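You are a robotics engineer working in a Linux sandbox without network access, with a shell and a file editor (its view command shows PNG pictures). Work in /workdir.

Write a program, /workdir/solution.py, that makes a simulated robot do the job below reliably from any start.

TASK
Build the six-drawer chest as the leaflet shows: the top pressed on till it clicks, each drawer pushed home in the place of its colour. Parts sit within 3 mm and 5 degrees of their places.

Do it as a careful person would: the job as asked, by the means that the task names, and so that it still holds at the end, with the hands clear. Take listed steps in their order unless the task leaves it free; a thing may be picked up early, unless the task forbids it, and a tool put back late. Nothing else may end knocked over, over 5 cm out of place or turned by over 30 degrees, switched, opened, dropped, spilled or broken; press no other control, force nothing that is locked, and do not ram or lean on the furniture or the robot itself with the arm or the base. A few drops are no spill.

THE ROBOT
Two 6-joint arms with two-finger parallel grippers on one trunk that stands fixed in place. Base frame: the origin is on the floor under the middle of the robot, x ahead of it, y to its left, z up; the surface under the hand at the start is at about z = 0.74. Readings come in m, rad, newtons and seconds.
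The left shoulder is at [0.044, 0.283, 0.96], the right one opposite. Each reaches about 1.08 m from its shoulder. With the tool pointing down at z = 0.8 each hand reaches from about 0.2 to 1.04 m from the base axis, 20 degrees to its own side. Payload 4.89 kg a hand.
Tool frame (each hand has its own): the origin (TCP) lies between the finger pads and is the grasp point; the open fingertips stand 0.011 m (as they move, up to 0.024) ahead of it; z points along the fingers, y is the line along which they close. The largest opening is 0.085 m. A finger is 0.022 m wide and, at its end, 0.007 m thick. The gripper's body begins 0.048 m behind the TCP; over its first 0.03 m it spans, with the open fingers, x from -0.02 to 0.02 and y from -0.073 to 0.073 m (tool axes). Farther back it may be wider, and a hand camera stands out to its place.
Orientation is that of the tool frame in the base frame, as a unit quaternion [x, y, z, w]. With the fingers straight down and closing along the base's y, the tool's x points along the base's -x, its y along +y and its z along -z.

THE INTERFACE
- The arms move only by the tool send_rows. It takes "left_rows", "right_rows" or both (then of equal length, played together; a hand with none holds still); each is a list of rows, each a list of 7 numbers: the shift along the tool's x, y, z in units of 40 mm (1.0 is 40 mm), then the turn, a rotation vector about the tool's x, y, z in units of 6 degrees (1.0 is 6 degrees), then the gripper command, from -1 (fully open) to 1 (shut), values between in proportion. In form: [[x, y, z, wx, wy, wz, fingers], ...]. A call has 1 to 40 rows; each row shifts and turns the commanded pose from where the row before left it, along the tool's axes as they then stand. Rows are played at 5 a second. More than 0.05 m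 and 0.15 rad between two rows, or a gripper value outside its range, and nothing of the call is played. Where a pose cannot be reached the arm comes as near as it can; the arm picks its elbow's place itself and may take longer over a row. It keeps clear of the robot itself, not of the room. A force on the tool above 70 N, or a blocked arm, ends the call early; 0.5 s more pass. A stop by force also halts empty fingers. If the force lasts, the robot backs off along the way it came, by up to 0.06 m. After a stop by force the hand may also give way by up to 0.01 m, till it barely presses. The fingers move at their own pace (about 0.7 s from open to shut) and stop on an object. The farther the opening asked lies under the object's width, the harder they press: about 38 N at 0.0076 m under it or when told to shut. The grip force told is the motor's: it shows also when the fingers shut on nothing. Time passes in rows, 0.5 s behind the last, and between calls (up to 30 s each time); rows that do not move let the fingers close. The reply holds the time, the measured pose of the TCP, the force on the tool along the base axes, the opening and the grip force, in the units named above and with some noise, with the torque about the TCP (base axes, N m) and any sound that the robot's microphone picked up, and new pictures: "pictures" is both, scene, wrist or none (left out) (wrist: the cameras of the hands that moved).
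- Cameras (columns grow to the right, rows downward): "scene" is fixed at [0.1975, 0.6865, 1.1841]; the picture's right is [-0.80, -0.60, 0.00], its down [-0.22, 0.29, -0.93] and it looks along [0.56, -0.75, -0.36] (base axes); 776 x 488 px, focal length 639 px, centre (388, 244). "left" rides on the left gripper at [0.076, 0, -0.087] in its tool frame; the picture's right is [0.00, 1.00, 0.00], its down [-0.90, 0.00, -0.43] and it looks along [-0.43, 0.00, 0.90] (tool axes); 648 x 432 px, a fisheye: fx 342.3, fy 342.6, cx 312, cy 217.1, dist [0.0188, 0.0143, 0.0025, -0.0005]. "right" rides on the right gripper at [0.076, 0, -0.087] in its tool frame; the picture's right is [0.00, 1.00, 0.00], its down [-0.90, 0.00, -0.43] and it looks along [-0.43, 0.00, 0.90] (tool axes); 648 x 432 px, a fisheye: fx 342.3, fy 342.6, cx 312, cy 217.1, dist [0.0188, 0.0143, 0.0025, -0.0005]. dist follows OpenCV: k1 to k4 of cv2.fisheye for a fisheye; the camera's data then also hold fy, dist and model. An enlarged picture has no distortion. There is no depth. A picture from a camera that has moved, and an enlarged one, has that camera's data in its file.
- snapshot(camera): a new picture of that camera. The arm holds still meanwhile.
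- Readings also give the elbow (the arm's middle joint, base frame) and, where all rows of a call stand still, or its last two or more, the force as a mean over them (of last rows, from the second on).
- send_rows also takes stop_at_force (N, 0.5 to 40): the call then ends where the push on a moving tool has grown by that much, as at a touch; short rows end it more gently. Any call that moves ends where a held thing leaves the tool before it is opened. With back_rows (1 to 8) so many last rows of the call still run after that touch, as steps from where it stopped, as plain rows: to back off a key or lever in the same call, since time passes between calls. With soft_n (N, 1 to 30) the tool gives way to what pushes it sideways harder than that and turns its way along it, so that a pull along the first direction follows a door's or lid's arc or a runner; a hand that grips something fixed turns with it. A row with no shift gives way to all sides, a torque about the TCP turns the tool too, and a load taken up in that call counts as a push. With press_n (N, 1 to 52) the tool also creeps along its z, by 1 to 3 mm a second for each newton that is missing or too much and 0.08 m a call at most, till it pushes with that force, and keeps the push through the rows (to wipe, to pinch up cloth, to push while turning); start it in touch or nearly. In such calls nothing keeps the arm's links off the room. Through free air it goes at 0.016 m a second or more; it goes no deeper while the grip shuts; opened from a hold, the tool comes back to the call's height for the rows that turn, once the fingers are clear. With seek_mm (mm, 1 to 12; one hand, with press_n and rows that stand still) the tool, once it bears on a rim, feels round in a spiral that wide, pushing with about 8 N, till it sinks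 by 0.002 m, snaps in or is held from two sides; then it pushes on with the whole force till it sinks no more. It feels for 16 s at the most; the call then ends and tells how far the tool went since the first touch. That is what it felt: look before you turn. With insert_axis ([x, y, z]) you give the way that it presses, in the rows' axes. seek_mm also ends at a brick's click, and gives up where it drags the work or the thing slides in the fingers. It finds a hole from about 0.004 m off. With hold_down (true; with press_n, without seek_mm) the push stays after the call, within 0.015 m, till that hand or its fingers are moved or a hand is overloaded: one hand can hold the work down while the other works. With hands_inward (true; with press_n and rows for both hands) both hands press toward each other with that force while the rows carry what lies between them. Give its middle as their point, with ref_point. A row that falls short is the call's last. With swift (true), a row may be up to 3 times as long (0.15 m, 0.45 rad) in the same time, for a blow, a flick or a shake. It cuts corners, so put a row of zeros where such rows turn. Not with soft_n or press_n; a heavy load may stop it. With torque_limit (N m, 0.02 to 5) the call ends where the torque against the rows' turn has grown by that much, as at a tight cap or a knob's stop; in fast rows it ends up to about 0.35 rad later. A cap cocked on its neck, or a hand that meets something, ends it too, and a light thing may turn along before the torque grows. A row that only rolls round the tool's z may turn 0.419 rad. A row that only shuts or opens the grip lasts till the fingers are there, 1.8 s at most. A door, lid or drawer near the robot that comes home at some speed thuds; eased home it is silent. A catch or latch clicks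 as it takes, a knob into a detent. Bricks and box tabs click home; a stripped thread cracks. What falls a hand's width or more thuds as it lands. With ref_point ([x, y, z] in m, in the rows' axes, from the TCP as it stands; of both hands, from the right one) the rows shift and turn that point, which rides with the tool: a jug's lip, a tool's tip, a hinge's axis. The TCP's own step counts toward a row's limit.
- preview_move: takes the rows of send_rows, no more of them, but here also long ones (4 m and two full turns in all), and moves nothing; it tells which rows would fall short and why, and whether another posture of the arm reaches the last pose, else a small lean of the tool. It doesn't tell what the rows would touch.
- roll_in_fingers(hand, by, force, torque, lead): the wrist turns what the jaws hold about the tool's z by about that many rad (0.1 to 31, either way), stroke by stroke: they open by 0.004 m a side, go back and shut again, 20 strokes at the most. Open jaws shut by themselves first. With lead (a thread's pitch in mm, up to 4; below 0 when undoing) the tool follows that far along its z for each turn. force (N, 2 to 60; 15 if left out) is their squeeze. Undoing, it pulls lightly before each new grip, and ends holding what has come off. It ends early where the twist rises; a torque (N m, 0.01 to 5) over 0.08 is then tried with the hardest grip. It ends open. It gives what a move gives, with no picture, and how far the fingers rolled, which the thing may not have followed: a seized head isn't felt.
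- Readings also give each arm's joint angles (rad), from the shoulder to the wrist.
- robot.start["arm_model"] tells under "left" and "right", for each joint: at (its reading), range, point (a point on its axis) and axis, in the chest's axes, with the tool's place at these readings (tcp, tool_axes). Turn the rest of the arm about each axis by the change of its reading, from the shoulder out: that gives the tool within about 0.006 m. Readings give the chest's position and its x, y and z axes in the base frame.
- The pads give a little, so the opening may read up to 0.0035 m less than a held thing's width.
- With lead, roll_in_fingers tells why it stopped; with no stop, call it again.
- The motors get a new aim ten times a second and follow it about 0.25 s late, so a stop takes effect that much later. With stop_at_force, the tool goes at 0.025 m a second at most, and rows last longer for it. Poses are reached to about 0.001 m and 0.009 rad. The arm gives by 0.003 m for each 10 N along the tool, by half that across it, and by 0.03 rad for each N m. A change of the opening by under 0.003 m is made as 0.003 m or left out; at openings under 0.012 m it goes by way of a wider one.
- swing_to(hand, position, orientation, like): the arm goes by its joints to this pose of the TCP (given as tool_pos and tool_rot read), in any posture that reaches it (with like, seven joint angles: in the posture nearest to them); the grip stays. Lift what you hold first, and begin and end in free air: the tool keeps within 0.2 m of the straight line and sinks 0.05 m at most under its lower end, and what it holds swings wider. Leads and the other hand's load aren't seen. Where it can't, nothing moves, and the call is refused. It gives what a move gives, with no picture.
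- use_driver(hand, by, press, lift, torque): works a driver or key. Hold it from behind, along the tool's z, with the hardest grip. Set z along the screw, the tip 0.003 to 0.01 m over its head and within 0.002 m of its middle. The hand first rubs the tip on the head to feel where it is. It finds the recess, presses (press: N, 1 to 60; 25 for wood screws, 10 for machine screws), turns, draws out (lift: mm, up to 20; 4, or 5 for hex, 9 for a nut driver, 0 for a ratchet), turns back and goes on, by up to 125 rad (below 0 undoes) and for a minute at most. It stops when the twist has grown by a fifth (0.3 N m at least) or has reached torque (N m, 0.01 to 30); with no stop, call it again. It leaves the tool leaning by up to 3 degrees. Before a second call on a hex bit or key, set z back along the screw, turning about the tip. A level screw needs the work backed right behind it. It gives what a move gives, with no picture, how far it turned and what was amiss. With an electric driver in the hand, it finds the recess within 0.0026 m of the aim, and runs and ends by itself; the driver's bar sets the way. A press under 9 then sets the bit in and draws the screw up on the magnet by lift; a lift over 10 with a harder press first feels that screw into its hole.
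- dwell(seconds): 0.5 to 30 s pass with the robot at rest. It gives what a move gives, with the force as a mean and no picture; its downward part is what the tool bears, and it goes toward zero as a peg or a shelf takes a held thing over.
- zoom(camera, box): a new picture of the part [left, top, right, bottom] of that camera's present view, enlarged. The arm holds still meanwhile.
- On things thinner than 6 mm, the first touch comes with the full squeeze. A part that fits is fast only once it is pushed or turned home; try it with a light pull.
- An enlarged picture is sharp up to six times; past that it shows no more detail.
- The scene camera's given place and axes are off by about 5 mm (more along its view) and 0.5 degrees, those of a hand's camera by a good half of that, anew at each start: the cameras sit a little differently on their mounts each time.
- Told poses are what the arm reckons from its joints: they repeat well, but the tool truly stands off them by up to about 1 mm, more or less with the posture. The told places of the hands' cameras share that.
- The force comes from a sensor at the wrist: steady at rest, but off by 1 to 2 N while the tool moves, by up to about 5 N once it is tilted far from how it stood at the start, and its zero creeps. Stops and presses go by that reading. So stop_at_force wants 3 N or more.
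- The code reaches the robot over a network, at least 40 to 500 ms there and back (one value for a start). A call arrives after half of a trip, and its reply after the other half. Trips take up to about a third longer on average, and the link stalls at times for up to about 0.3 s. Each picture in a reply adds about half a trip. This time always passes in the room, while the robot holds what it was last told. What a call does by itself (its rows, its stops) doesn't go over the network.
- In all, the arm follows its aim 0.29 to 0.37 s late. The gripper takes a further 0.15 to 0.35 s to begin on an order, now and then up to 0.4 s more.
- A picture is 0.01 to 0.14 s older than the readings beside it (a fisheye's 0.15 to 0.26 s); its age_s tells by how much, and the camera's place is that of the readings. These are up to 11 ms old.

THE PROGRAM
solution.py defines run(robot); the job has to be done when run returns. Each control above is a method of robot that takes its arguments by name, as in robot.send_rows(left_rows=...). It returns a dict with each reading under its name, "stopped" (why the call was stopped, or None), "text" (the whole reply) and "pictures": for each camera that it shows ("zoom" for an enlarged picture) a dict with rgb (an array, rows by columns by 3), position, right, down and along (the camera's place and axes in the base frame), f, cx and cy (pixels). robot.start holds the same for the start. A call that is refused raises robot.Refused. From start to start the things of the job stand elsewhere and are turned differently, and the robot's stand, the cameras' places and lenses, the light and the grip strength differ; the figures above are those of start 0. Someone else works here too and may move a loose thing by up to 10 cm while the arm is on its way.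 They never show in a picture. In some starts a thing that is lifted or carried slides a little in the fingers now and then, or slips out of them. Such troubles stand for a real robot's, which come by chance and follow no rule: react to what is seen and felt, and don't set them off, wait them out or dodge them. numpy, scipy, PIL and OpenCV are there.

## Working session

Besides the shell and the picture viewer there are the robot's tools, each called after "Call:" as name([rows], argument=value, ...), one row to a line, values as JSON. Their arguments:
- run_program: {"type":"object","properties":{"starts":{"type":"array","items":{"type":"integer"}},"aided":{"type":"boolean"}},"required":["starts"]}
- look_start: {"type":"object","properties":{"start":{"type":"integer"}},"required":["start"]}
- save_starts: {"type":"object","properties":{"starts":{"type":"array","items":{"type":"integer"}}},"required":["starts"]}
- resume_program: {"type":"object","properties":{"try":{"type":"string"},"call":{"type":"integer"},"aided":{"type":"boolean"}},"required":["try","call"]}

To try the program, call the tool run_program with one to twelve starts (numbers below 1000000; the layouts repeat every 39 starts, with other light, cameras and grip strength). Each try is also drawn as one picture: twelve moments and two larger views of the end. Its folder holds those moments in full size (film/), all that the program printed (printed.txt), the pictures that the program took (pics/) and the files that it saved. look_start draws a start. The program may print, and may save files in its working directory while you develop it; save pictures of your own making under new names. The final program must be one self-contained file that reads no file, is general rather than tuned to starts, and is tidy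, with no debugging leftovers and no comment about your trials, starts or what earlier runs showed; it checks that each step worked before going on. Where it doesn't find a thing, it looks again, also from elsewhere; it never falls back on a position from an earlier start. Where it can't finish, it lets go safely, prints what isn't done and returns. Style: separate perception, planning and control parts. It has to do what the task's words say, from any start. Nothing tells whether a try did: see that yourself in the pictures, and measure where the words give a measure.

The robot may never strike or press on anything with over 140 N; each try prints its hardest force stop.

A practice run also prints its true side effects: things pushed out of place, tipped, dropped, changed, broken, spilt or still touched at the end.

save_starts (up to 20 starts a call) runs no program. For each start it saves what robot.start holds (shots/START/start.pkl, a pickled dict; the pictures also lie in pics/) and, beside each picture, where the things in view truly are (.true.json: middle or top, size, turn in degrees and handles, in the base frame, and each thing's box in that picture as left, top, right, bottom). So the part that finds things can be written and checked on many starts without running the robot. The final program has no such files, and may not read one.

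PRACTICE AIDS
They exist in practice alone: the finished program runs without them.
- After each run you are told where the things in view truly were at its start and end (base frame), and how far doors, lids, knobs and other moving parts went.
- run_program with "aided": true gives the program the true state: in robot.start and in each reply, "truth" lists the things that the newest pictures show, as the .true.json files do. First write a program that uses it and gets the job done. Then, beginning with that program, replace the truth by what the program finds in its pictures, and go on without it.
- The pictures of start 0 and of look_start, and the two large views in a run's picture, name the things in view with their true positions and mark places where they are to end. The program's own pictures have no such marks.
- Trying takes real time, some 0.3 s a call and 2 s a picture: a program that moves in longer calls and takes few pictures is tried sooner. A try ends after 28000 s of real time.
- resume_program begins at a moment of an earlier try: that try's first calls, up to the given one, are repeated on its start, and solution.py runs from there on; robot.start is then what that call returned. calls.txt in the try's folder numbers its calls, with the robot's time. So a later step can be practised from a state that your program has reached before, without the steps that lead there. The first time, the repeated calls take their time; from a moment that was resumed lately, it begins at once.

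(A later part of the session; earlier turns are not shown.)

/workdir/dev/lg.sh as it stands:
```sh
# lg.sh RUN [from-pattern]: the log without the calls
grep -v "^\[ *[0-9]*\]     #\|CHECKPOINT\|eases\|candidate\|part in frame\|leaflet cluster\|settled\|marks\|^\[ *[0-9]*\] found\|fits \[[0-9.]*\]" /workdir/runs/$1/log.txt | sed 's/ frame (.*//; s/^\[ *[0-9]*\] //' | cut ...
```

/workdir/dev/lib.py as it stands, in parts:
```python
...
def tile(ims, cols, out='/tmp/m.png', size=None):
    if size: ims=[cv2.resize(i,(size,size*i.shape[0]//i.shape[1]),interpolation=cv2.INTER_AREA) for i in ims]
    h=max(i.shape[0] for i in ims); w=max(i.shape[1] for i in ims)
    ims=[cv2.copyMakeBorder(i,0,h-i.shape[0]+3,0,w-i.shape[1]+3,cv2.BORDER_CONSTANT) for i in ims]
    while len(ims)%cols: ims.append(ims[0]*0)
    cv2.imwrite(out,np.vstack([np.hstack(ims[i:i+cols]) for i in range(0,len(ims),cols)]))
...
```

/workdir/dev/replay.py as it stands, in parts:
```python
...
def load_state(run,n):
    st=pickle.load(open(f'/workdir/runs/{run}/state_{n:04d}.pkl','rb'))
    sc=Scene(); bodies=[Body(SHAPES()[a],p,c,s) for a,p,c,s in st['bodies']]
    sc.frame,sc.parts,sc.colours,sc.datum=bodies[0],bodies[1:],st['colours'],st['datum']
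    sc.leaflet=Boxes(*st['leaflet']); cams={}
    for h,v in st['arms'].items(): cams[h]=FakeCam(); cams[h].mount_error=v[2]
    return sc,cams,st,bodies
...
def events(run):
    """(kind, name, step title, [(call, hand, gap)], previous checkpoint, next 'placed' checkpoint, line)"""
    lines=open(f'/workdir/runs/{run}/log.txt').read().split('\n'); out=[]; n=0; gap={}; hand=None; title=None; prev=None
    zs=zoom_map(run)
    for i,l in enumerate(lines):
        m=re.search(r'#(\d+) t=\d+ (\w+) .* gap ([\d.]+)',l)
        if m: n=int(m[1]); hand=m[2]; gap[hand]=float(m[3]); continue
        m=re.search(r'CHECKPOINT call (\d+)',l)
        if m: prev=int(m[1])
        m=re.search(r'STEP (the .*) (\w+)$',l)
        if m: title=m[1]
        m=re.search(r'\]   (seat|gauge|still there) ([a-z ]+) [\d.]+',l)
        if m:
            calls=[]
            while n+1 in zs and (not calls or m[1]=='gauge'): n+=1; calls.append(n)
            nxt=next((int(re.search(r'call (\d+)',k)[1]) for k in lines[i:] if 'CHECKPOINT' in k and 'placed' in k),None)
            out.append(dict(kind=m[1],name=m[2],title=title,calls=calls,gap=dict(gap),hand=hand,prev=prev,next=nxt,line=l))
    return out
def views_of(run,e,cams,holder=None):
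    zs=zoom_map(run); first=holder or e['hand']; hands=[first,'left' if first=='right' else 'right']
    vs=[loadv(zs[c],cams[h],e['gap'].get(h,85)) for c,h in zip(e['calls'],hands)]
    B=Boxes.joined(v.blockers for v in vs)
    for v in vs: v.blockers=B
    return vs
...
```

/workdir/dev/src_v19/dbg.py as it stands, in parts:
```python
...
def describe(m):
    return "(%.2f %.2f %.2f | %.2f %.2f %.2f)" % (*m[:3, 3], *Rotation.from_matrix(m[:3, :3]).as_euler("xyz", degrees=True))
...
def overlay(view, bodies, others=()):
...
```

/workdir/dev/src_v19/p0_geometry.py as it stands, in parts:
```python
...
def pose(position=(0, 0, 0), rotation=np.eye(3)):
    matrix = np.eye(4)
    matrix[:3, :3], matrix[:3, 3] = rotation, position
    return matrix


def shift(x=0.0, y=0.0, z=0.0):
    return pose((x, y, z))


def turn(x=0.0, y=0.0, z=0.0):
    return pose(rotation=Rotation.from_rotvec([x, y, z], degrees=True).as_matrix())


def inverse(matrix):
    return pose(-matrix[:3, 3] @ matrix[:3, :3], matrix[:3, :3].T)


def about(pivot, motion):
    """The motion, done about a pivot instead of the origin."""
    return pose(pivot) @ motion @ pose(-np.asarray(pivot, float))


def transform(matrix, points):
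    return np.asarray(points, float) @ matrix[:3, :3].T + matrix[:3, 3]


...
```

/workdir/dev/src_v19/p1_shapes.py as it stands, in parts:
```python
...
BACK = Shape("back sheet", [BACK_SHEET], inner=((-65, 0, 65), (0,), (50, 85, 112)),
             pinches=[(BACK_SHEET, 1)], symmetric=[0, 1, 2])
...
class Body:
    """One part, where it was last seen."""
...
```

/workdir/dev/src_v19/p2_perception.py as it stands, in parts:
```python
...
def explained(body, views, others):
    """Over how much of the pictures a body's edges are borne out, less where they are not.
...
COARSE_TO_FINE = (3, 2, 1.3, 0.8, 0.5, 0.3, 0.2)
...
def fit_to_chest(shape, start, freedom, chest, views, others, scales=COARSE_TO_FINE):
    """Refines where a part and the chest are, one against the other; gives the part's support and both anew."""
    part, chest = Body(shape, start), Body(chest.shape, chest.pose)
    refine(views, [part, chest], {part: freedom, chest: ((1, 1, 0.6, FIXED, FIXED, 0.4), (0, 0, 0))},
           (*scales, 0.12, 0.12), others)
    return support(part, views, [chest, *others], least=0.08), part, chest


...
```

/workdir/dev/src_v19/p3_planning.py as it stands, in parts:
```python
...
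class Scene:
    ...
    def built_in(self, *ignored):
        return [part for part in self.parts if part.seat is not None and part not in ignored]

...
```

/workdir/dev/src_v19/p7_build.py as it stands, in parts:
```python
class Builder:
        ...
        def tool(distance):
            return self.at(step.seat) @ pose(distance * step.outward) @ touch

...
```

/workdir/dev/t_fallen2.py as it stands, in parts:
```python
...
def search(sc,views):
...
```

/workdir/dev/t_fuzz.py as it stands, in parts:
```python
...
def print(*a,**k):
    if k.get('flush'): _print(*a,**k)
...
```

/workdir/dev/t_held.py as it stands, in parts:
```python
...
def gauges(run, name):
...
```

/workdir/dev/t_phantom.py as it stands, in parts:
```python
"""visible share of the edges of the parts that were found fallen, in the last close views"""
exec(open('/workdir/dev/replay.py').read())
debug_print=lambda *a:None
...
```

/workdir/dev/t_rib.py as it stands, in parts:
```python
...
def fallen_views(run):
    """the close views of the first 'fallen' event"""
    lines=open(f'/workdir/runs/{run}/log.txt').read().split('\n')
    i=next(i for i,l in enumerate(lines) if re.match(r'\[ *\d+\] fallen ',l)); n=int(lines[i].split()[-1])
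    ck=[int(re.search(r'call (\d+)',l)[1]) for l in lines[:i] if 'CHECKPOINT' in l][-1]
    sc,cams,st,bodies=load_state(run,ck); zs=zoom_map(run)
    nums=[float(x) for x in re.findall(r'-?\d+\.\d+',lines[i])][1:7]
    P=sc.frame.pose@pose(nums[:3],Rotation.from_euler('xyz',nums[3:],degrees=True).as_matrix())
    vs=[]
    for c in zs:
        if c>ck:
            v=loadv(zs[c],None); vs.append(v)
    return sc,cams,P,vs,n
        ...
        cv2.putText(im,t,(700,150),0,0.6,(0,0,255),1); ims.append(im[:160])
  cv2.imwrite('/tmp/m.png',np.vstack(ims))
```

```bash
cd /workdir && cat > dev/t_back.py <<'E'
exec(open('/workdir/dev/replay.py').read())
run='036_start18'
sc,cams,st,bodies=load_state(run,503)
ev=[e for e in events(run) if e['kind']=='gauge' and e['calls'] and e['calls'][0]>503]
part=bodies[st['arms']['right'][3]]
lines=open(f'runs/{run}/log.txt').read().split('\n')
ims=[]
for e in ev[:14]:
    i=lines.index(e['line']); v=[float(x) for x in re.findall(r'-?\d+\.\d+',lines[i+1])]
    fr=[float(x) for x in re.findall(r'-?\d+\.\d+',e['line'].split('frame')[1])]
    F=pose(fr[:3],Rotation.from_euler('xyz',fr[3:],degrees=True).as_matrix())
    P=F@pose(v[:3],Rotation.from_euler('xyz',v[3:],degrees=True).as_matrix())
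    vs=views_of(run,e,cams,'right')
    if len(vs)<2: continue
    chest=sc.chest(); chest.pose=F
    res=[]
    for tw in (-3,0,3):
      for dz in (-3,0,3):
       for tl in (-2,0,2):
        start=P@about((33,0,110),turn(tl,tw,0))@shift(z=dz)
        r,g,b=fit_to_chest(BACK,start,((3,0.4,3,3,4,3),(33,0,110)),chest,vs,[],COARSE_TO_FINE[2:])
        res.append((explained(g,vs,[b]),round(r,2),describe(inverse(P)@g.pose),g,b))
    res.sort(key=lambda a:-a[1])
    print(e['calls'],e['line'][8:40]); 
    for r in res[:2]: print('   ',r[:3], describe(inverse(vs[0].tool)@r[3].pose))
    ims.append(overlay(vs[1],[res[0][3]],[res[0][4]]))
tile(ims[:6],3,'/tmp/m.png',size=520)
E
OMP_NUM_THREADS=1 python3 dev/t_back.py 2>&1 | grep -v fits
```

```text
[506, 507]  gauge back sheet 0.87 moved (0.
    (125, np.float64(0.89), '(-0.17 -0.17 1.01 | -0.13 0.19 -0.04)') (70.93 0.76 103.69 | 179.57 50.24 -0.35)
    (110, np.float64(0.87), '(0.02 0.02 -0.00 | -0.00 -0.01 0.01)') (71.83 0.57 104.19 | 179.65 50.45 -0.42)
[509, 510]  gauge back sheet 0.83 moved (-2
    (89, np.float64(0.85), '(0.06 -0.20 0.01 | -0.06 0.03 -0.02)') (69.78 2.43 105.39 | 178.15 50.08 -2.02)
    (88, np.float64(0.85), '(0.06 -0.19 0.05 | -0.06 0.03 -0.02)') (69.76 2.42 105.36 | 178.15 50.09 -2.02)
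[520, 521]  gauge back sheet 0.83 moved (-1
    (120, np.float64(0.9), '(3.28 2.00 -1.49 | 0.18 -0.25 -1.21)') (71.73 0.29 105.24 | 179.81 49.40 -0.14)
    (117, np.float64(0.9), '(3.49 2.07 -1.46 | 0.23 -0.29 -1.19)') (71.84 0.22 105.06 | 179.84 49.45 -0.17)
[523, 524]  gauge back sheet 0.82 moved (-0
    (114, np.float64(0.89), '(3.20 2.04 -1.35 | 0.21 -0.33 -1.22)') (71.49 0.27 105.41 | 179.86 49.40 -0.14)
    (114, np.float64(0.89), '(3.71 2.12 -1.49 | 0.21 -0.39 -1.24)') (71.93 0.18 105.11 | 179.88 49.46 -0.11)
[532, 533]  gauge back sheet 0.82 moved (-2
    (85, np.float64(0.83), '(0.06 -0.05 -0.19 | -0.09 0.07 -0.04)') (66.66 2.53 108.42 | 178.28 47.84 -1.89)
    (87, np.float64(0.83), '(0.07 -0.04 -0.12 | -0.08 0.05 -0.04)') (66.62 2.52 108.36 | 178.29 47.86 -1.89)
[535, 536]  gauge back sheet 0.82 moved (-0
    (116, np.float64(0.91), '(3.49 2.04 -1.49 | 0.16 -0.27 -1.31)') (69.86 0.21 106.90 | 179.93 48.17 -0.04)
    (118, np.float64(0.9), '(3.34 2.10 -1.53 | 0.18 -0.30 -1.31)') (69.78 0.16 107.04 | 179.96 48.21 -0.02)
[546, 547]  gauge back sheet 0.79 moved (0.
    (85, np.float64(0.81), '(-0.03 -0.08 -0.13 | -0.13 0.07 -0.06)') (66.60 2.61 108.43 | 178.25 47.85 -1.90)
    (85, np.float64(0.81), '(-0.03 -0.07 -0.09 | -0.13 0.07 -0.06)') (66.57 2.60 108.40 | 178.26 47.86 -1.90)
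[549, 550]  gauge back sheet 0.8 moved (-0.
    (82, np.float64(0.81), '(-0.26 -0.83 1.40 | -0.12 0.08 0.14)') (65.53 3.07 107.99 | 178.04 47.70 -2.13)
    (90, np.float64(0.81), '(2.42 1.62 -0.70 | 0.26 -0.35 -1.17)') (68.86 0.57 107.46 | 179.84 48.16 -0.20)
[562, 563]  gauge back sheet 0.77 moved (-2
    (107, np.float64(0.82), '(2.69 1.70 -1.39 | 0.12 -0.24 -1.41)') (66.73 0.76 109.04 | -179.98 46.79 -0.04)
    (111, np.float64(0.82), '(2.64 1.67 -1.23 | 0.15 -0.24 -1.38)') (66.58 0.79 108.96 | -179.97 46.79 -0.08)
[565, 566]  gauge back sheet 0.75 moved (0.
    (130, np.float64(0.9), '(3.66 2.29 -2.00 | 0.15 -0.31 -1.51)') (67.73 0.21 108.70 | -179.87 46.90 0.08)
    (98, np.float64(0.81), '(2.66 1.64 -1.58 | 0.06 -0.21 -1.39)') (66.75 0.88 109.13 | 179.92 46.80 -0.09)
[576, 577]  gauge back sheet 0.78 moved (0.
    (94, np.float64(0.79), '(2.51 1.64 -1.41 | 0.07 -0.23 -1.34)') (66.76 1.02 108.95 | 179.85 46.83 -0.12)
    (94, np.float64(0.79), '(2.51 1.63 -1.37 | 0.08 -0.24 -1.34)') (66.73 1.03 108.92 | 179.85 46.84 -0.13)
[579, 580]  gauge back sheet 0.76 moved (0.
    (105, np.float64(0.82), '(2.60 1.67 -1.41 | 0.10 -0.21 -1.37)') (66.88 0.76 109.01 | 179.98 46.87 -0.08)
    (104, np.float64(0.82), '(2.60 1.65 -1.38 | 0.09 -0.21 -1.37)') (66.86 0.78 108.98 | 179.97 46.88 -0.08)
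[593, 594]  gauge back sheet 0.75 moved (-0
    (96, np.float64(0.81), '(2.79 1.64 -1.42 | 0.06 -0.22 -1.41)') (66.92 0.61 109.03 | -179.96 46.90 -0.04)
    (96, np.float64(0.81), '(2.79 1.63 -1.39 | 0.06 -0.22 -1.41)') (66.90 0.63 109.01 | -179.96 46.91 -0.04)
[598, 599]  gauge back sheet 0.81 moved (1.
    (132, np.float64(0.87), '(1.38 2.59 -1.44 | 0.63 -0.84 -1.34)') (67.28 0.05 108.93 | -179.78 46.96 0.09)
    (132, np.float64(0.87), '(1.38 2.59 -1.44 | 0.63 -0.84 -1.34)') (67.28 0.05 108.94 | -179.78 46.96 0.09)
```

```bash
cd /workdir && grep -n "def squared" -A16 src/p3_planning.py; cat > dev/t_back2.py <<'E'
exec(open('/workdir/dev/replay.py').read())
run='036_start18'
sc,cams,st,bodies=load_state(run,503)
ev=[e for e in events(run) if e['kind']=='gauge' and e['calls'] and e['calls'][0]>503]
lines=open(f'runs/{run}/log.txt').read().split('\n')
def logged(e):
    i=lines.index(e['line']); v=[float(x) for x in re.findall(r'-?\d+\.\d+',lines[i+1])]
    fr=[float(x) for x in re.findall(r'-?\d+\.\d+',e['line'].split('frame')[1])]
    F=pose(fr[:3],Rotation.from_euler('xyz',fr[3:],degrees=True).as_matrix())
    return F,F@pose(v[:3],Rotation.from_euler('xyz',v[3:],degrees=True).as_matrix())
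F,P=logged(ev[0]); v0=views_of(run,ev[0],cams,'right'); inh=inverse(v0[0].tool)@P
vs=views_of(run,ev[1],cams,'right'); P1=vs[0].tool@inh
chest=sc.chest(); chest.pose=F
ims=[overlay(v,[Body(BACK,P1),chest]) for v in vs]
for scales in (COARSE_TO_FINE,COARSE_TO_FINE[2:],COARSE_TO_FINE[3:],COARSE_TO_FINE[4:]):
    r,g,b=fit_to_chest(BACK,P1,((3,0.4,3,.6,4,.6),transform(inverse(P1),vs[0].tool[:3,3])),chest,vs,[],scales)
    print(scales[0],round(r,2),explained(g,vs,[b]),explained(b,vs,[g]),describe(inverse(P1)@g.pose),describe(inverse(vs[0].tool)@g.pose),describe(inverse(F)@b.pose),[describe(v.arm_error) for v in vs])
    if scales[0] in (3,): ims+=[overlay(v,[g,b]) for v in vs]
tile(ims,2,'/tmp/m.png')
E
OMP_NUM_THREADS=1 python3 dev/t_back2.py 2>&1 | grep -v fits
```

```text
478:def squared(part_pose, tool, grip):
479-    """Where a part goes when the pads close on it: square to them and midway between them."""
480-    in_hand = inverse(tool) @ part_pose
481-    normal = in_hand[:3, :3] @ grip.tool[:3, 1]
482-    motion = pose(rotation=Rotation.align_vectors([(0, 1, 0)], [normal])[0].as_matrix())
483-    in_hand = motion @ in_hand
484-    in_hand[1, 3] -= transform(in_hand, grip.tool[:3, 3])[1]
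485-    return tool @ in_hand
486-
487-
488-def touching_down(point, yaw, pitch):
489-    """The shut fingers with the lowest edge of their tips at the point."""
490-    return tool_pose(point, yaw, pitch) @ shift(-11 * np.sign(pitch), 0, -fingertip(0))
491-
492-
493-def pushing_poses(shape):
494-    """Ways for the shut fingers to touch a part so as to push it home, relative to the part.
3 0.8 87 111 (-0.06 -0.13 -0.46 | -0.11 0.15 -0.06) (72.14 0.73 104.55 | 179.62 50.29 -0.31) (0.02 0.07 0.00 | 0.00 -0.00 0.01) ['(0.18 -0.19 -0.44 | 0.03 0.08 0.04)', '(0.38 -0.02 -0.29 | 0.00 -0.03 0.03)']
1.3 0.8 87 110 (-0.05 -0.13 -0.47 | -0.11 0.15 -0.06) (72.15 0.72 104.54 | 179.62 50.29 -0.31) (0.01 0.07 0.00 | 0.00 -0.00 0.01) ['(0.17 -0.18 -0.45 | 0.03 0.08 0.04)', '(0.38 -0.03 -0.29 | 0.00 -0.03 0.03)']
0.8 0.8 87 111 (-0.05 -0.13 -0.46 | -0.11 0.15 -0.06) (72.14 0.72 104.54 | 179.62 50.29 -0.31) (0.01 0.07 0.00 | 0.00 -0.00 0.01) ['(0.17 -0.19 -0.45 | 0.03 0.08 0.04)', '(0.38 -0.03 -0.29 | 0.00 -0.03 0.03)']
0.5 0.8 88 111 (-0.05 -0.13 -0.47 | -0.11 0.15 -0.06) (72.15 0.73 104.54 | 179.62 50.29 -0.31) (0.01 0.07 0.00 | 0.00 -0.00 0.01) ['(0.18 -0.18 -0.45 | 0.03 0.08 0.04)', '(0.38 -0.03 -0.29 | 0.00 -0.04 0.03)']
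```

View /tmp/m.png

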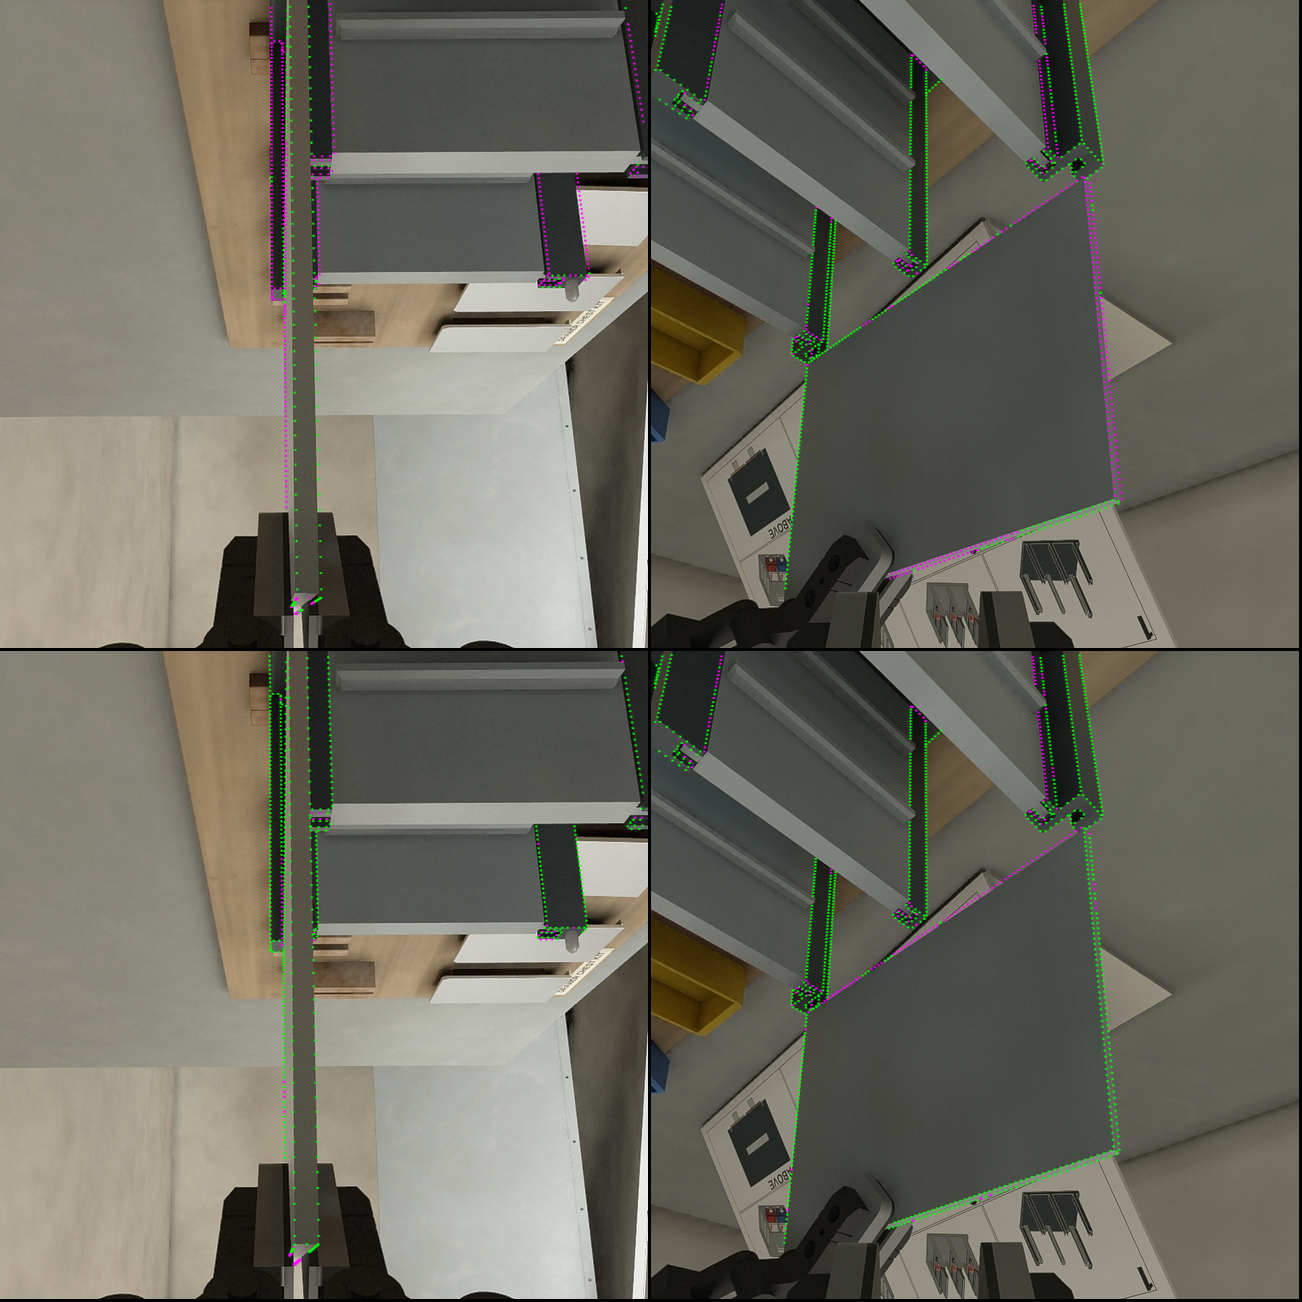

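```bash
cd /workdir && python3 - <<'E'
import glob,re,collections
for runs in ('029','030','031'):
    c=collections.defaultdict(list); rat=collections.defaultdict(list)
    for f in sorted(glob.glob(f'runs/{runs}_*/log.txt')):
        step=None;n=0
        for l in open(f):
            m=re.search(r'STEP the (.*) \w+$',l)
            if m: step=m[1]; n=0
            m=re.search(r'gauge ([a-z ]+) ([\d.]+) moved',l)
            if m: rat[m[1].split()[-1]].append(float(m[2]))
            if 'threaded False' in l: n+=1
            if 'threaded True' in l: c['back' if 'back' in step else 'upright'].append(n); n=0
    print(runs,dict(c))
    import numpy as np
    print({k:np.percentile(v,(0,10,50,90)).round(2).tolist() for k,v in rat.items()})
E
ls runs/030_start20 | head -5; ls runs/030_start20/pics | wc -l; cat dev/t_held2.py | head -50
```

```text
029 {'upright': [0, 0, 0, 0, 0, 1, 0, 0, 0, 0, 0, 0, 0, 0, 0, 0, 0, 0, 0, 0, 0, 0, 0, 0, 0, 0, 0, 0, 0, 0], 'back': [1, 0, 0, 0, 0, 0, 3, 0, 1, 4]}
{'upright': [0.88, 0.91, 0.93, 0.95], 'sheet': [0.6, 0.84, 0.9, 0.95], 'top': [0.89, 0.92, 0.95, 0.97], 'shelf': [0.91, 0.96, 0.99, 1.0], 'drawer': [0.84, 0.92, 0.97, 0.99]}
030 {'upright': [0, 0, 0, 0, 0, 0, 0, 0, 0, 0, 0, 0, 0, 0, 0, 0, 0, 0, 0, 0, 0, 0, 0, 0, 0, 0, 0], 'back': [1, 0, 0, 0, 1, 0, 0, 0, 2]}
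{'upright': [0.83, 0.9, 0.93, 0.95], 'sheet': [0.74, 0.82, 0.9, 0.96], 'top': [0.87, 0.91, 0.94, 0.97], 'shelf': [0.9, 0.96, 0.99, 1.0], 'drawer': [0.89, 0.94, 0.97, 0.99]}
031 {'upright': [0, 0, 0, 0, 0, 0, 0, 0, 0, 0, 0, 0, 0, 0, 0, 0, 0, 0, 0, 1, 0, 0, 0, 0, 0, 0, 1, 0], 'back': [0, 10]}
{'upright': [0.82, 0.91, 0.93, 0.95], 'sheet': [0.82, 0.86, 0.92, 0.94], 'top': [0.91, 0.91, 0.93, 0.96]}
calls.txt
d001_there_upright.jpg
d002_gauge_upright.jpg
d003_gauge_upright.jpg
d004_gauge_upright.jpg
262
"""held fits from perturbed starts: t_held2.py NAME RUN..."""
__name__='x'
exec(open('/workdir/dev/t_held.py').read())
LAST=['']
def debug_print(*a): LAST[0]=a[1]
dice=np.random.default_rng(0); name=sys.argv[1]; n=bad=miss=0; t=time.time(); ims=[]
for run in sys.argv[2:]:
    for g in gauges(run,name):
        views=g['views']; tool=views[0].tool; shape=g['shape']; out=outward_of(g)
        in_part=inverse(g['got'])@tool; normal=np.abs(in_part[:3,1]).round()
        if len(views)==1 and shape in (BACK,TOP,SHELF) and normal@shape.normal: continue
        for k in range(3):
            if k==0: start=g['expected']
            else:
                way=dice.normal(0,4,2)@(np.cross(normal,out),out); ang=dice.normal(0,4*k)
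                start=g['got']@pose(way)@about(in_part[:3,3],turn(*ang*normal))
            LAST[0]=''; b=Body(shape,start); chest=g['scene'].chest()
            r=fit_held(b,tool,out,chest,views,[])
            err=np.linalg.norm(placed(shape.inner[[0,-1]],np.array([b.pose]))-placed(shape.inner[[0,-1]],np.array([g['got']])),axis=2).max()
            n+=1
            if r<FOUND or err>3.5:
                bad+=r>=FOUND; miss+=r<FOUND
                print(run,g['file'],k,'r %.2f (was %.2f) err %.1f'%(r,g['rating'],err),describe(inverse(g['got'])@b.pose),flush=True)
                ims.append(overlay(views[0],[b,chest]))
print(name,n,'bad',bad,'missed',miss,round(time.time()-t),'s')
if ims: tile(ims[:15],5,f'/tmp/h_{name}.png',size=380)
```

```bash
cd /workdir && cat dev/t_held.py; for r in $(ls runs | grep "^029\|^030\|^031"); do n=$(awk '/STEP the back/{f=1} /STEP the top/{f=0} f&&/threaded False/{c++} END{print c+0}' runs/$r/log.txt); [ $n -gt 0 ] && echo $r $n; done
```

```text
"""replays the held fits of runs: t_held.py NAME RUN..."""
exec(open('/workdir/dev/replay.py').read())
num=lambda s:[float(v) for v in re.findall(r'-?\d+\.\d+',s)]
P=lambda v: pose(v[:3],Rotation.from_euler('xyz',v[3:6],degrees=True).as_matrix())
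small=lambda im: cv2.resize(im,(32,32),interpolation=cv2.INTER_AREA).astype(float)
def gauges(run, name):
    lines=open(f'/workdir/runs/{run}/log.txt').read().split('\n')
    files=sorted(glob.glob(f'/workdir/runs/{run}/d*_gauge_*.jpg')); zs=zooms(run); thumbs=None; prev=None; k=0
    for i,l in enumerate(lines):
        m=re.search(r'CHECKPOINT call (\d+)',l)
        if m: prev=int(m[1])
        m=re.search(r'\]   gauge ([a-z ]+) [\d.]+',l)
        if not m: continue
        f=files[k]; k+=1
        if name not in m[1]: continue
        if thumbs is None: thumbs=np.array([small(((cv2.imread(z)/255.)**.8*255).astype(np.uint8)) for z in zs])
        im=cv2.imread(f); w=im.shape[0]
        pics=[zs[np.abs(thumbs-small(im[:,j*w:(j+1)*w])).mean((1,2,3)).argmin()] for j in range(round(im.shape[1]/w))]
        moved=P(num(l.split('moved')[1])[:6]); frame=P(num(l.split('frame')[1])); part=frame@P(num(lines[i+1].split('frame')[1]))
        sc,cams,st,bodies=load_state(run,prev); shape=SHAPES()[m[1] if 'drawer' not in m[1] else 'drawer']
        chest=sc.chest(); seen=Body(chest.shape,frame); got=Body(shape,part); best=None
        for hands in (('left','right'),('right','left')):
            tool=loadv(pics[0],cams[hands[0]]).tool; axis=np.abs((inverse(part)@tool)[:3,1]).argmax()
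            gap={'shelf':(2,55,3),'drawer':(0,53.8,30),'upright':(0,9,45),'back sheet':(0,3,0),'top':(14,0,3)}[shape.name][axis]
            views=[loadv(p,cams[h],g) for p,h,g in zip(pics,hands,(gap,68))]
            B=Boxes.joined(v.blockers for v in views)
            for v in views: v.blockers=B
            s=count_edges(got,views,[seen],shape.edges,.3)[0]+count_edges(seen,views,[got],seen.shape.edges,.3)[0]
            if best is None or s>best[0]: best=s,views
        yield dict(file=os.path.basename(f),line=lines[i-1][7:].strip(),views=best[1],expected=part@inverse(moved),got=part,shape=shape,scene=sc,rating=num(l[7:])[0])
def outward_of(g):
    t=(inverse(g['expected'])@g['views'][0].tool); z=-t[:3,2]; n=np.abs(t[:3,1]).round()
    if g['shape'] is SHELF and n[1] and z[2]>0: return np.array((0,0,1))
    o=np.zeros(3); j=np.abs(z*(1-n)).argmax(); o[j]=np.sign(z[j]); return o
if __name__=='__main__':
  ims=[]
  def debug_print(*a): pass
  for run,pat in (('028_start79','d031'),('024_start54','0.63, 1.0'),('028_start84','0.76, 0.76'),('024_start42','0.5, 0.91')):
    g=next(g for g in gauges(run,'shelf') if pat in g['file'] or pat in g['line']); views=g['views']; print(run,g['file'],len(views))
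    for name in ('expected','got'):
        chest=g['scene'].chest(); start=g[name]
        b=Body(SHELF,start); in_part=inverse(start)@views[0].tool
        fit_to_chest(b,(3,.4,3,.6,4,.6),in_part[:3,3],[start],chest,views,[])
        print('  ',name,describe(inverse(start)@b.pose),count_edges(b,views,[chest],SHELF.edges,0.2),len(SHELF.edges))
        ims.append(overlay(views[0],[b,chest]))
  tile(ims,4,size=480)
029_start80 1
029_start90 3
029_start92 1
029_start93 4
030_start20 1
030_start24 1
030_start28 2
031_start7 10
```

```bash
cd /workdir && for r in 029_start90 029_start93 030_start28 029_start80 030_start20; do echo == $r; awk '/STEP the back/{f=1} /STEP the top/{f=0} f' runs/$r/log.txt | grep "gauge\|threaded\|settled\|TROUBLE" | sed 's/ frame (.*//; s/^\[ *[0-9]*\] //' | cut -c1-130; done
```

```text
== 029_start90
  gauge back sheet 0.93 moved (-0.00 -0.49 -0.00 | 0.06 0.00 -0.47)
  gauge back sheet 0.86 moved (-0.16 0.89 -0.23 | 0.06 0.07 0.67)
  gauge back sheet 0.82 moved (-1.08 -0.37 -0.98 | -0.02 0.02 0.72)
  gauge back sheet 0.84 moved (0.61 -0.19 1.00 | -0.10 -0.00 0.05)
  settled after 7 [[0.32, -0.22, 0.01], [0.32, -0.12, 0.61]]
  threaded False [[-75.96, 0.45, 0.57], [74.98, 0.57, -3.77]] [-1.1  0.   0. ]
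  gauge back sheet 0.84 moved (-0.39 0.14 -0.54 | -0.07 0.11 -0.11)
  gauge back sheet 0.83 moved (0.19 0.07 -0.09 | -0.02 0.04 -0.01)
  settled after 5 [[-0.45, 0.34, -0.34], [-0.45, 0.08, -0.63]]
  threaded False [[-76.59, 0.44, 0.6], [74.33, -0.11, -4.43]] [-0.3  0.   0.1]
  gauge back sheet 0.84 moved (-0.06 0.09 0.42 | 0.06 -0.05 0.02)
  gauge back sheet 0.84 moved (-0.22 -0.02 -0.09 | 0.02 0.11 0.06)
  settled after 1 [[-0.18, 0.25, -0.14], [-0.18, -0.14, 0.28]]
  threaded False [[-76.1, 0.05, 0.31], [74.86, 0.1, -2.97]] [-0.6  0.2  0.4]
  gauge back sheet 0.87 moved (1.25 1.27 0.22 | 0.43 -0.36 -0.57)
  gauge back sheet 0.83 moved (-0.86 -1.25 0.22 | -0.39 0.20 0.56)
  settled after 3 [[0.33, -0.05, -0.26], [0.33, -0.19, 0.21]]
  threaded True [[-75.86, -0.63, -19.74], [75.14, -0.0, -19.52]] [-1.25 -0.02 -1.65]
== 029_start93
  gauge back sheet 0.81 moved (-0.01 -1.34 0.00 | -0.10 -0.00 -0.73)
  gauge back sheet 0.91 moved (-0.01 1.54 0.43 | 0.25 -0.04 1.03)
  gauge back sheet 0.92 moved (1.32 0.68 -0.62 | 0.29 -0.23 -0.18)
  gauge back sheet 0.9 moved (-0.01 -0.05 0.39 | 0.06 -0.09 0.14)
  settled after 4 [[0.1, 0.23, -0.23], [0.1, 0.0, 0.01]]
  threaded False [[-75.16, 0.61, -15.97], [75.83, 0.32, -15.69]] [-1.   0.9 -1.6]
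  gauge back sheet 0.9 moved (0.29 -0.00 0.03 | 0.01 -0.11 -0.05)
  gauge back sheet 0.92 moved (0.10 -0.16 -0.10 | -0.12 0.05 -0.02)
  settled after 4 [[0.26, -0.15, 0.34], [0.26, -0.16, 0.56]]
  threaded False [[-75.02, 0.26, -2.83], [75.97, 0.33, -4.49]] [ 0.5  2.2 -1.9]
  gauge back sheet 0.91 moved (-0.09 0.03 0.04 | 0.08 -0.04 -0.06)
  gauge back sheet 0.9 moved (0.43 -0.06 -0.14 | -0.15 0.07 -0.03)
  settled after 5 [[0.09, -0.15, -0.33], [0.09, -0.12, -0.03]]
  threaded False [[-75.18, 0.5, -8.35], [75.82, 0.64, -8.01]] [-0.5  2.4 -2.4]
  gauge back sheet 0.9 moved (-0.53 0.27 0.14 | 0.18 -0.14 0.18)
  gauge back sheet 0.89 moved (0.46 -0.07 -0.33 | -0.16 0.03 -0.27)
  settled after 4 [[-0.48, 0.32, 0.5], [-0.48, -0.25, -0.06]]
  threaded False [[-76.57, -0.73, 3.27], [74.38, -0.83, -0.59]] [-0.2  1.9 -0.2]
  gauge back sheet 0.89 moved (-0.11 -0.27 0.21 | -0.01 0.01 0.22)
  gauge back sheet 0.9 moved (1.18 -0.07 0.06 | -0.03 -0.10 -0.10)
  settled after 2 [[0.15, -0.25, -0.27], [0.14, -0.06, 0.28]]
  threaded True [[-74.83, 0.74, -19.4], [76.17, 0.86, -19.2]] [-0.59  1.78 -2.06]
== 030_start28
  gauge back sheet 0.75 moved (0.00 0.02 0.00 | 0.03 -0.00 0.06)
  gauge back sheet 0.89 moved (-0.59 0.10 -0.91 | 0.08 0.08 -0.04)
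  gauge back sheet 0.91 moved (0.94 0.04 -0.08 | 0.00 0.15 -0.01)
  gauge back sheet 0.83 moved (0.02 -0.34 1.80 | -0.05 0.07 0.14)
  settled after 7 [[0.1, 0.09, 0.44], [0.1, -0.22, 0.35]]
  threaded False [[-76.05, 0.09, -0.16], [74.91, -0.22, -3.75]] [-1.5 -0.4  1.4]
  gauge back sheet 0.85 moved (0.59 0.69 -1.48 | 0.30 -0.30 -0.22)
  gauge back sheet 0.88 moved (0.06 0.37 -0.51 | 0.07 -0.00 -0.13)
  settled after 8 [[0.61, 0.3, -0.09], [0.61, -0.17, 0.13]]
  threaded False [[-74.27, 0.78, -2.49], [76.72, 0.03, -4.14]] [-0.6  0.2  1.5]
  gauge back sheet 0.9 moved (-0.26 -1.06 2.08 | -0.47 0.33 0.10)
  gauge back sheet 0.91 moved (0.54 0.75 -1.24 | 0.40 -0.28 -0.06)
  settled after 6 [[-0.05, -0.17, -0.3], [-0.05, 0.35, -0.6]]
  threaded True [[-75.54, 0.01, -19.72], [75.46, 0.04, -19.59]] [-1.57 -0.21  0.91]
== 029_start80
  gauge back sheet 0.85 moved (-0.00 0.37 0.00 | 0.15 -0.00 0.28)
  gauge back sheet 0.86 moved (0.37 0.63 -0.02 | 0.05 -0.07 -0.08)
  gauge back sheet 0.89 moved (0.51 0.49 0.09 | 0.30 -0.09 -0.21)
  gauge back sheet 0.92 moved (0.86 -0.33 -1.43 | -0.27 0.10 -0.03)
  settled after 7 [[0.22, 0.19, -0.03], [0.21, -0.27, 0.36]]
  threaded False [[-76.02, 0.04, 1.35], [74.95, -0.31, -1.47]] [0.4 1.1 2.7]
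  gauge back sheet 0.93 moved (-0.65 -0.12 0.90 | 0.09 -0.07 0.15)
  gauge back sheet 0.93 moved (-0.08 -0.15 0.15 | 0.02 -0.01 0.00)
  settled after 7 [[-0.38, -0.2, 0.64], [-0.38, -0.39, 0.0]]
  threaded True [[-75.7, 0.14, -19.72], [75.3, 0.06, -19.76]] [ 0.24  1.   -1.42]
== 030_start20
  gauge back sheet 0.8 moved (-0.00 0.60 0.00 | 0.16 -0.00 0.26)
  gauge back sheet 0.89 moved (-0.43 0.14 -0.07 | 0.07 0.05 -0.13)
  gauge back sheet 0.93 moved (0.90 0.55 -0.42 | 0.22 -0.14 -0.10)
  gauge back sheet 0.96 moved (0.19 -0.15 0.18 | -0.03 0.06 -0.05)
  settled after 3 [[-0.3, 0.18, -0.09], [-0.3, 0.07, -0.04]]
  threaded False [[-75.24, -0.37, -1.29], [75.73, -0.59, -4.45]] [-0.2  0.  -4.5]
  gauge back sheet 0.93 moved (-0.10 0.60 -0.27 | 0.16 0.05 -0.18)
  gauge back sheet 0.96 moved (0.18 -0.03 0.26 | -0.03 0.01 -0.05)
  settled after 9 [[-0.21, -0.04, 0.51], [-0.21, -0.36, -0.05]]
  threaded True [[-75.15, 1.11, -19.76], [75.85, 0.54, -19.24]] [-0.01  0.09 -4.66]
```

```bash
cd /workdir && cat > dev/t_back3.py <<'E'
"""collects the two-view back sheet gauges into a pickle"""
__name__='x'
exec(open('/workdir/dev/t_held.py').read())
out=[]
for run in sys.argv[2:]:
    lines=open(f'/workdir/runs/{run}/log.txt').read().split('\n')
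    after=[]
    for i,l in enumerate(lines):
        if re.search(r'\]   gauge back sheet',l):
            nxt=next((k for k in lines[i+1:] if 'threaded' in k or 'gauge' in k or 'STEP' in k),'')
            after.append(nxt[9:] if 'threaded' in nxt else '')
    for g,a in zip(gauges(run,'back'),after):
        if len(g['views'])<2: continue
        ch=g['scene'].chest()
        out.append(dict(run=run,file=g['file'],after=a,rating=g['rating'],expected=g['expected'],got=g['got'],frame=ch.pose,
            parts=[(p.shape.name,p.seat) for p in g['scene'].built_in()],
            views=[dict(jpg=cv2.imencode('.png',v.rgb)[1],focal=v.focal,centre=v.centre,told=v.told,me=v.camera.mount_error,tool=v.tool,B=(v.blockers.centres,v.blockers.axes,v.blockers.halves)) for v in g['views']]))
pickle.dump(out,open(sys.argv[1],'wb')); print(len(out))
E
export OMP_NUM_THREADS=1; (python3 dev/t_back3.py /tmp/backA.pkl $(ls runs | grep "^029") 036_start18 &  python3 dev/t_back3.py /tmp/backB.pkl $(ls runs | grep "^030") 031_start7; wait)
```

```text
64
66
```

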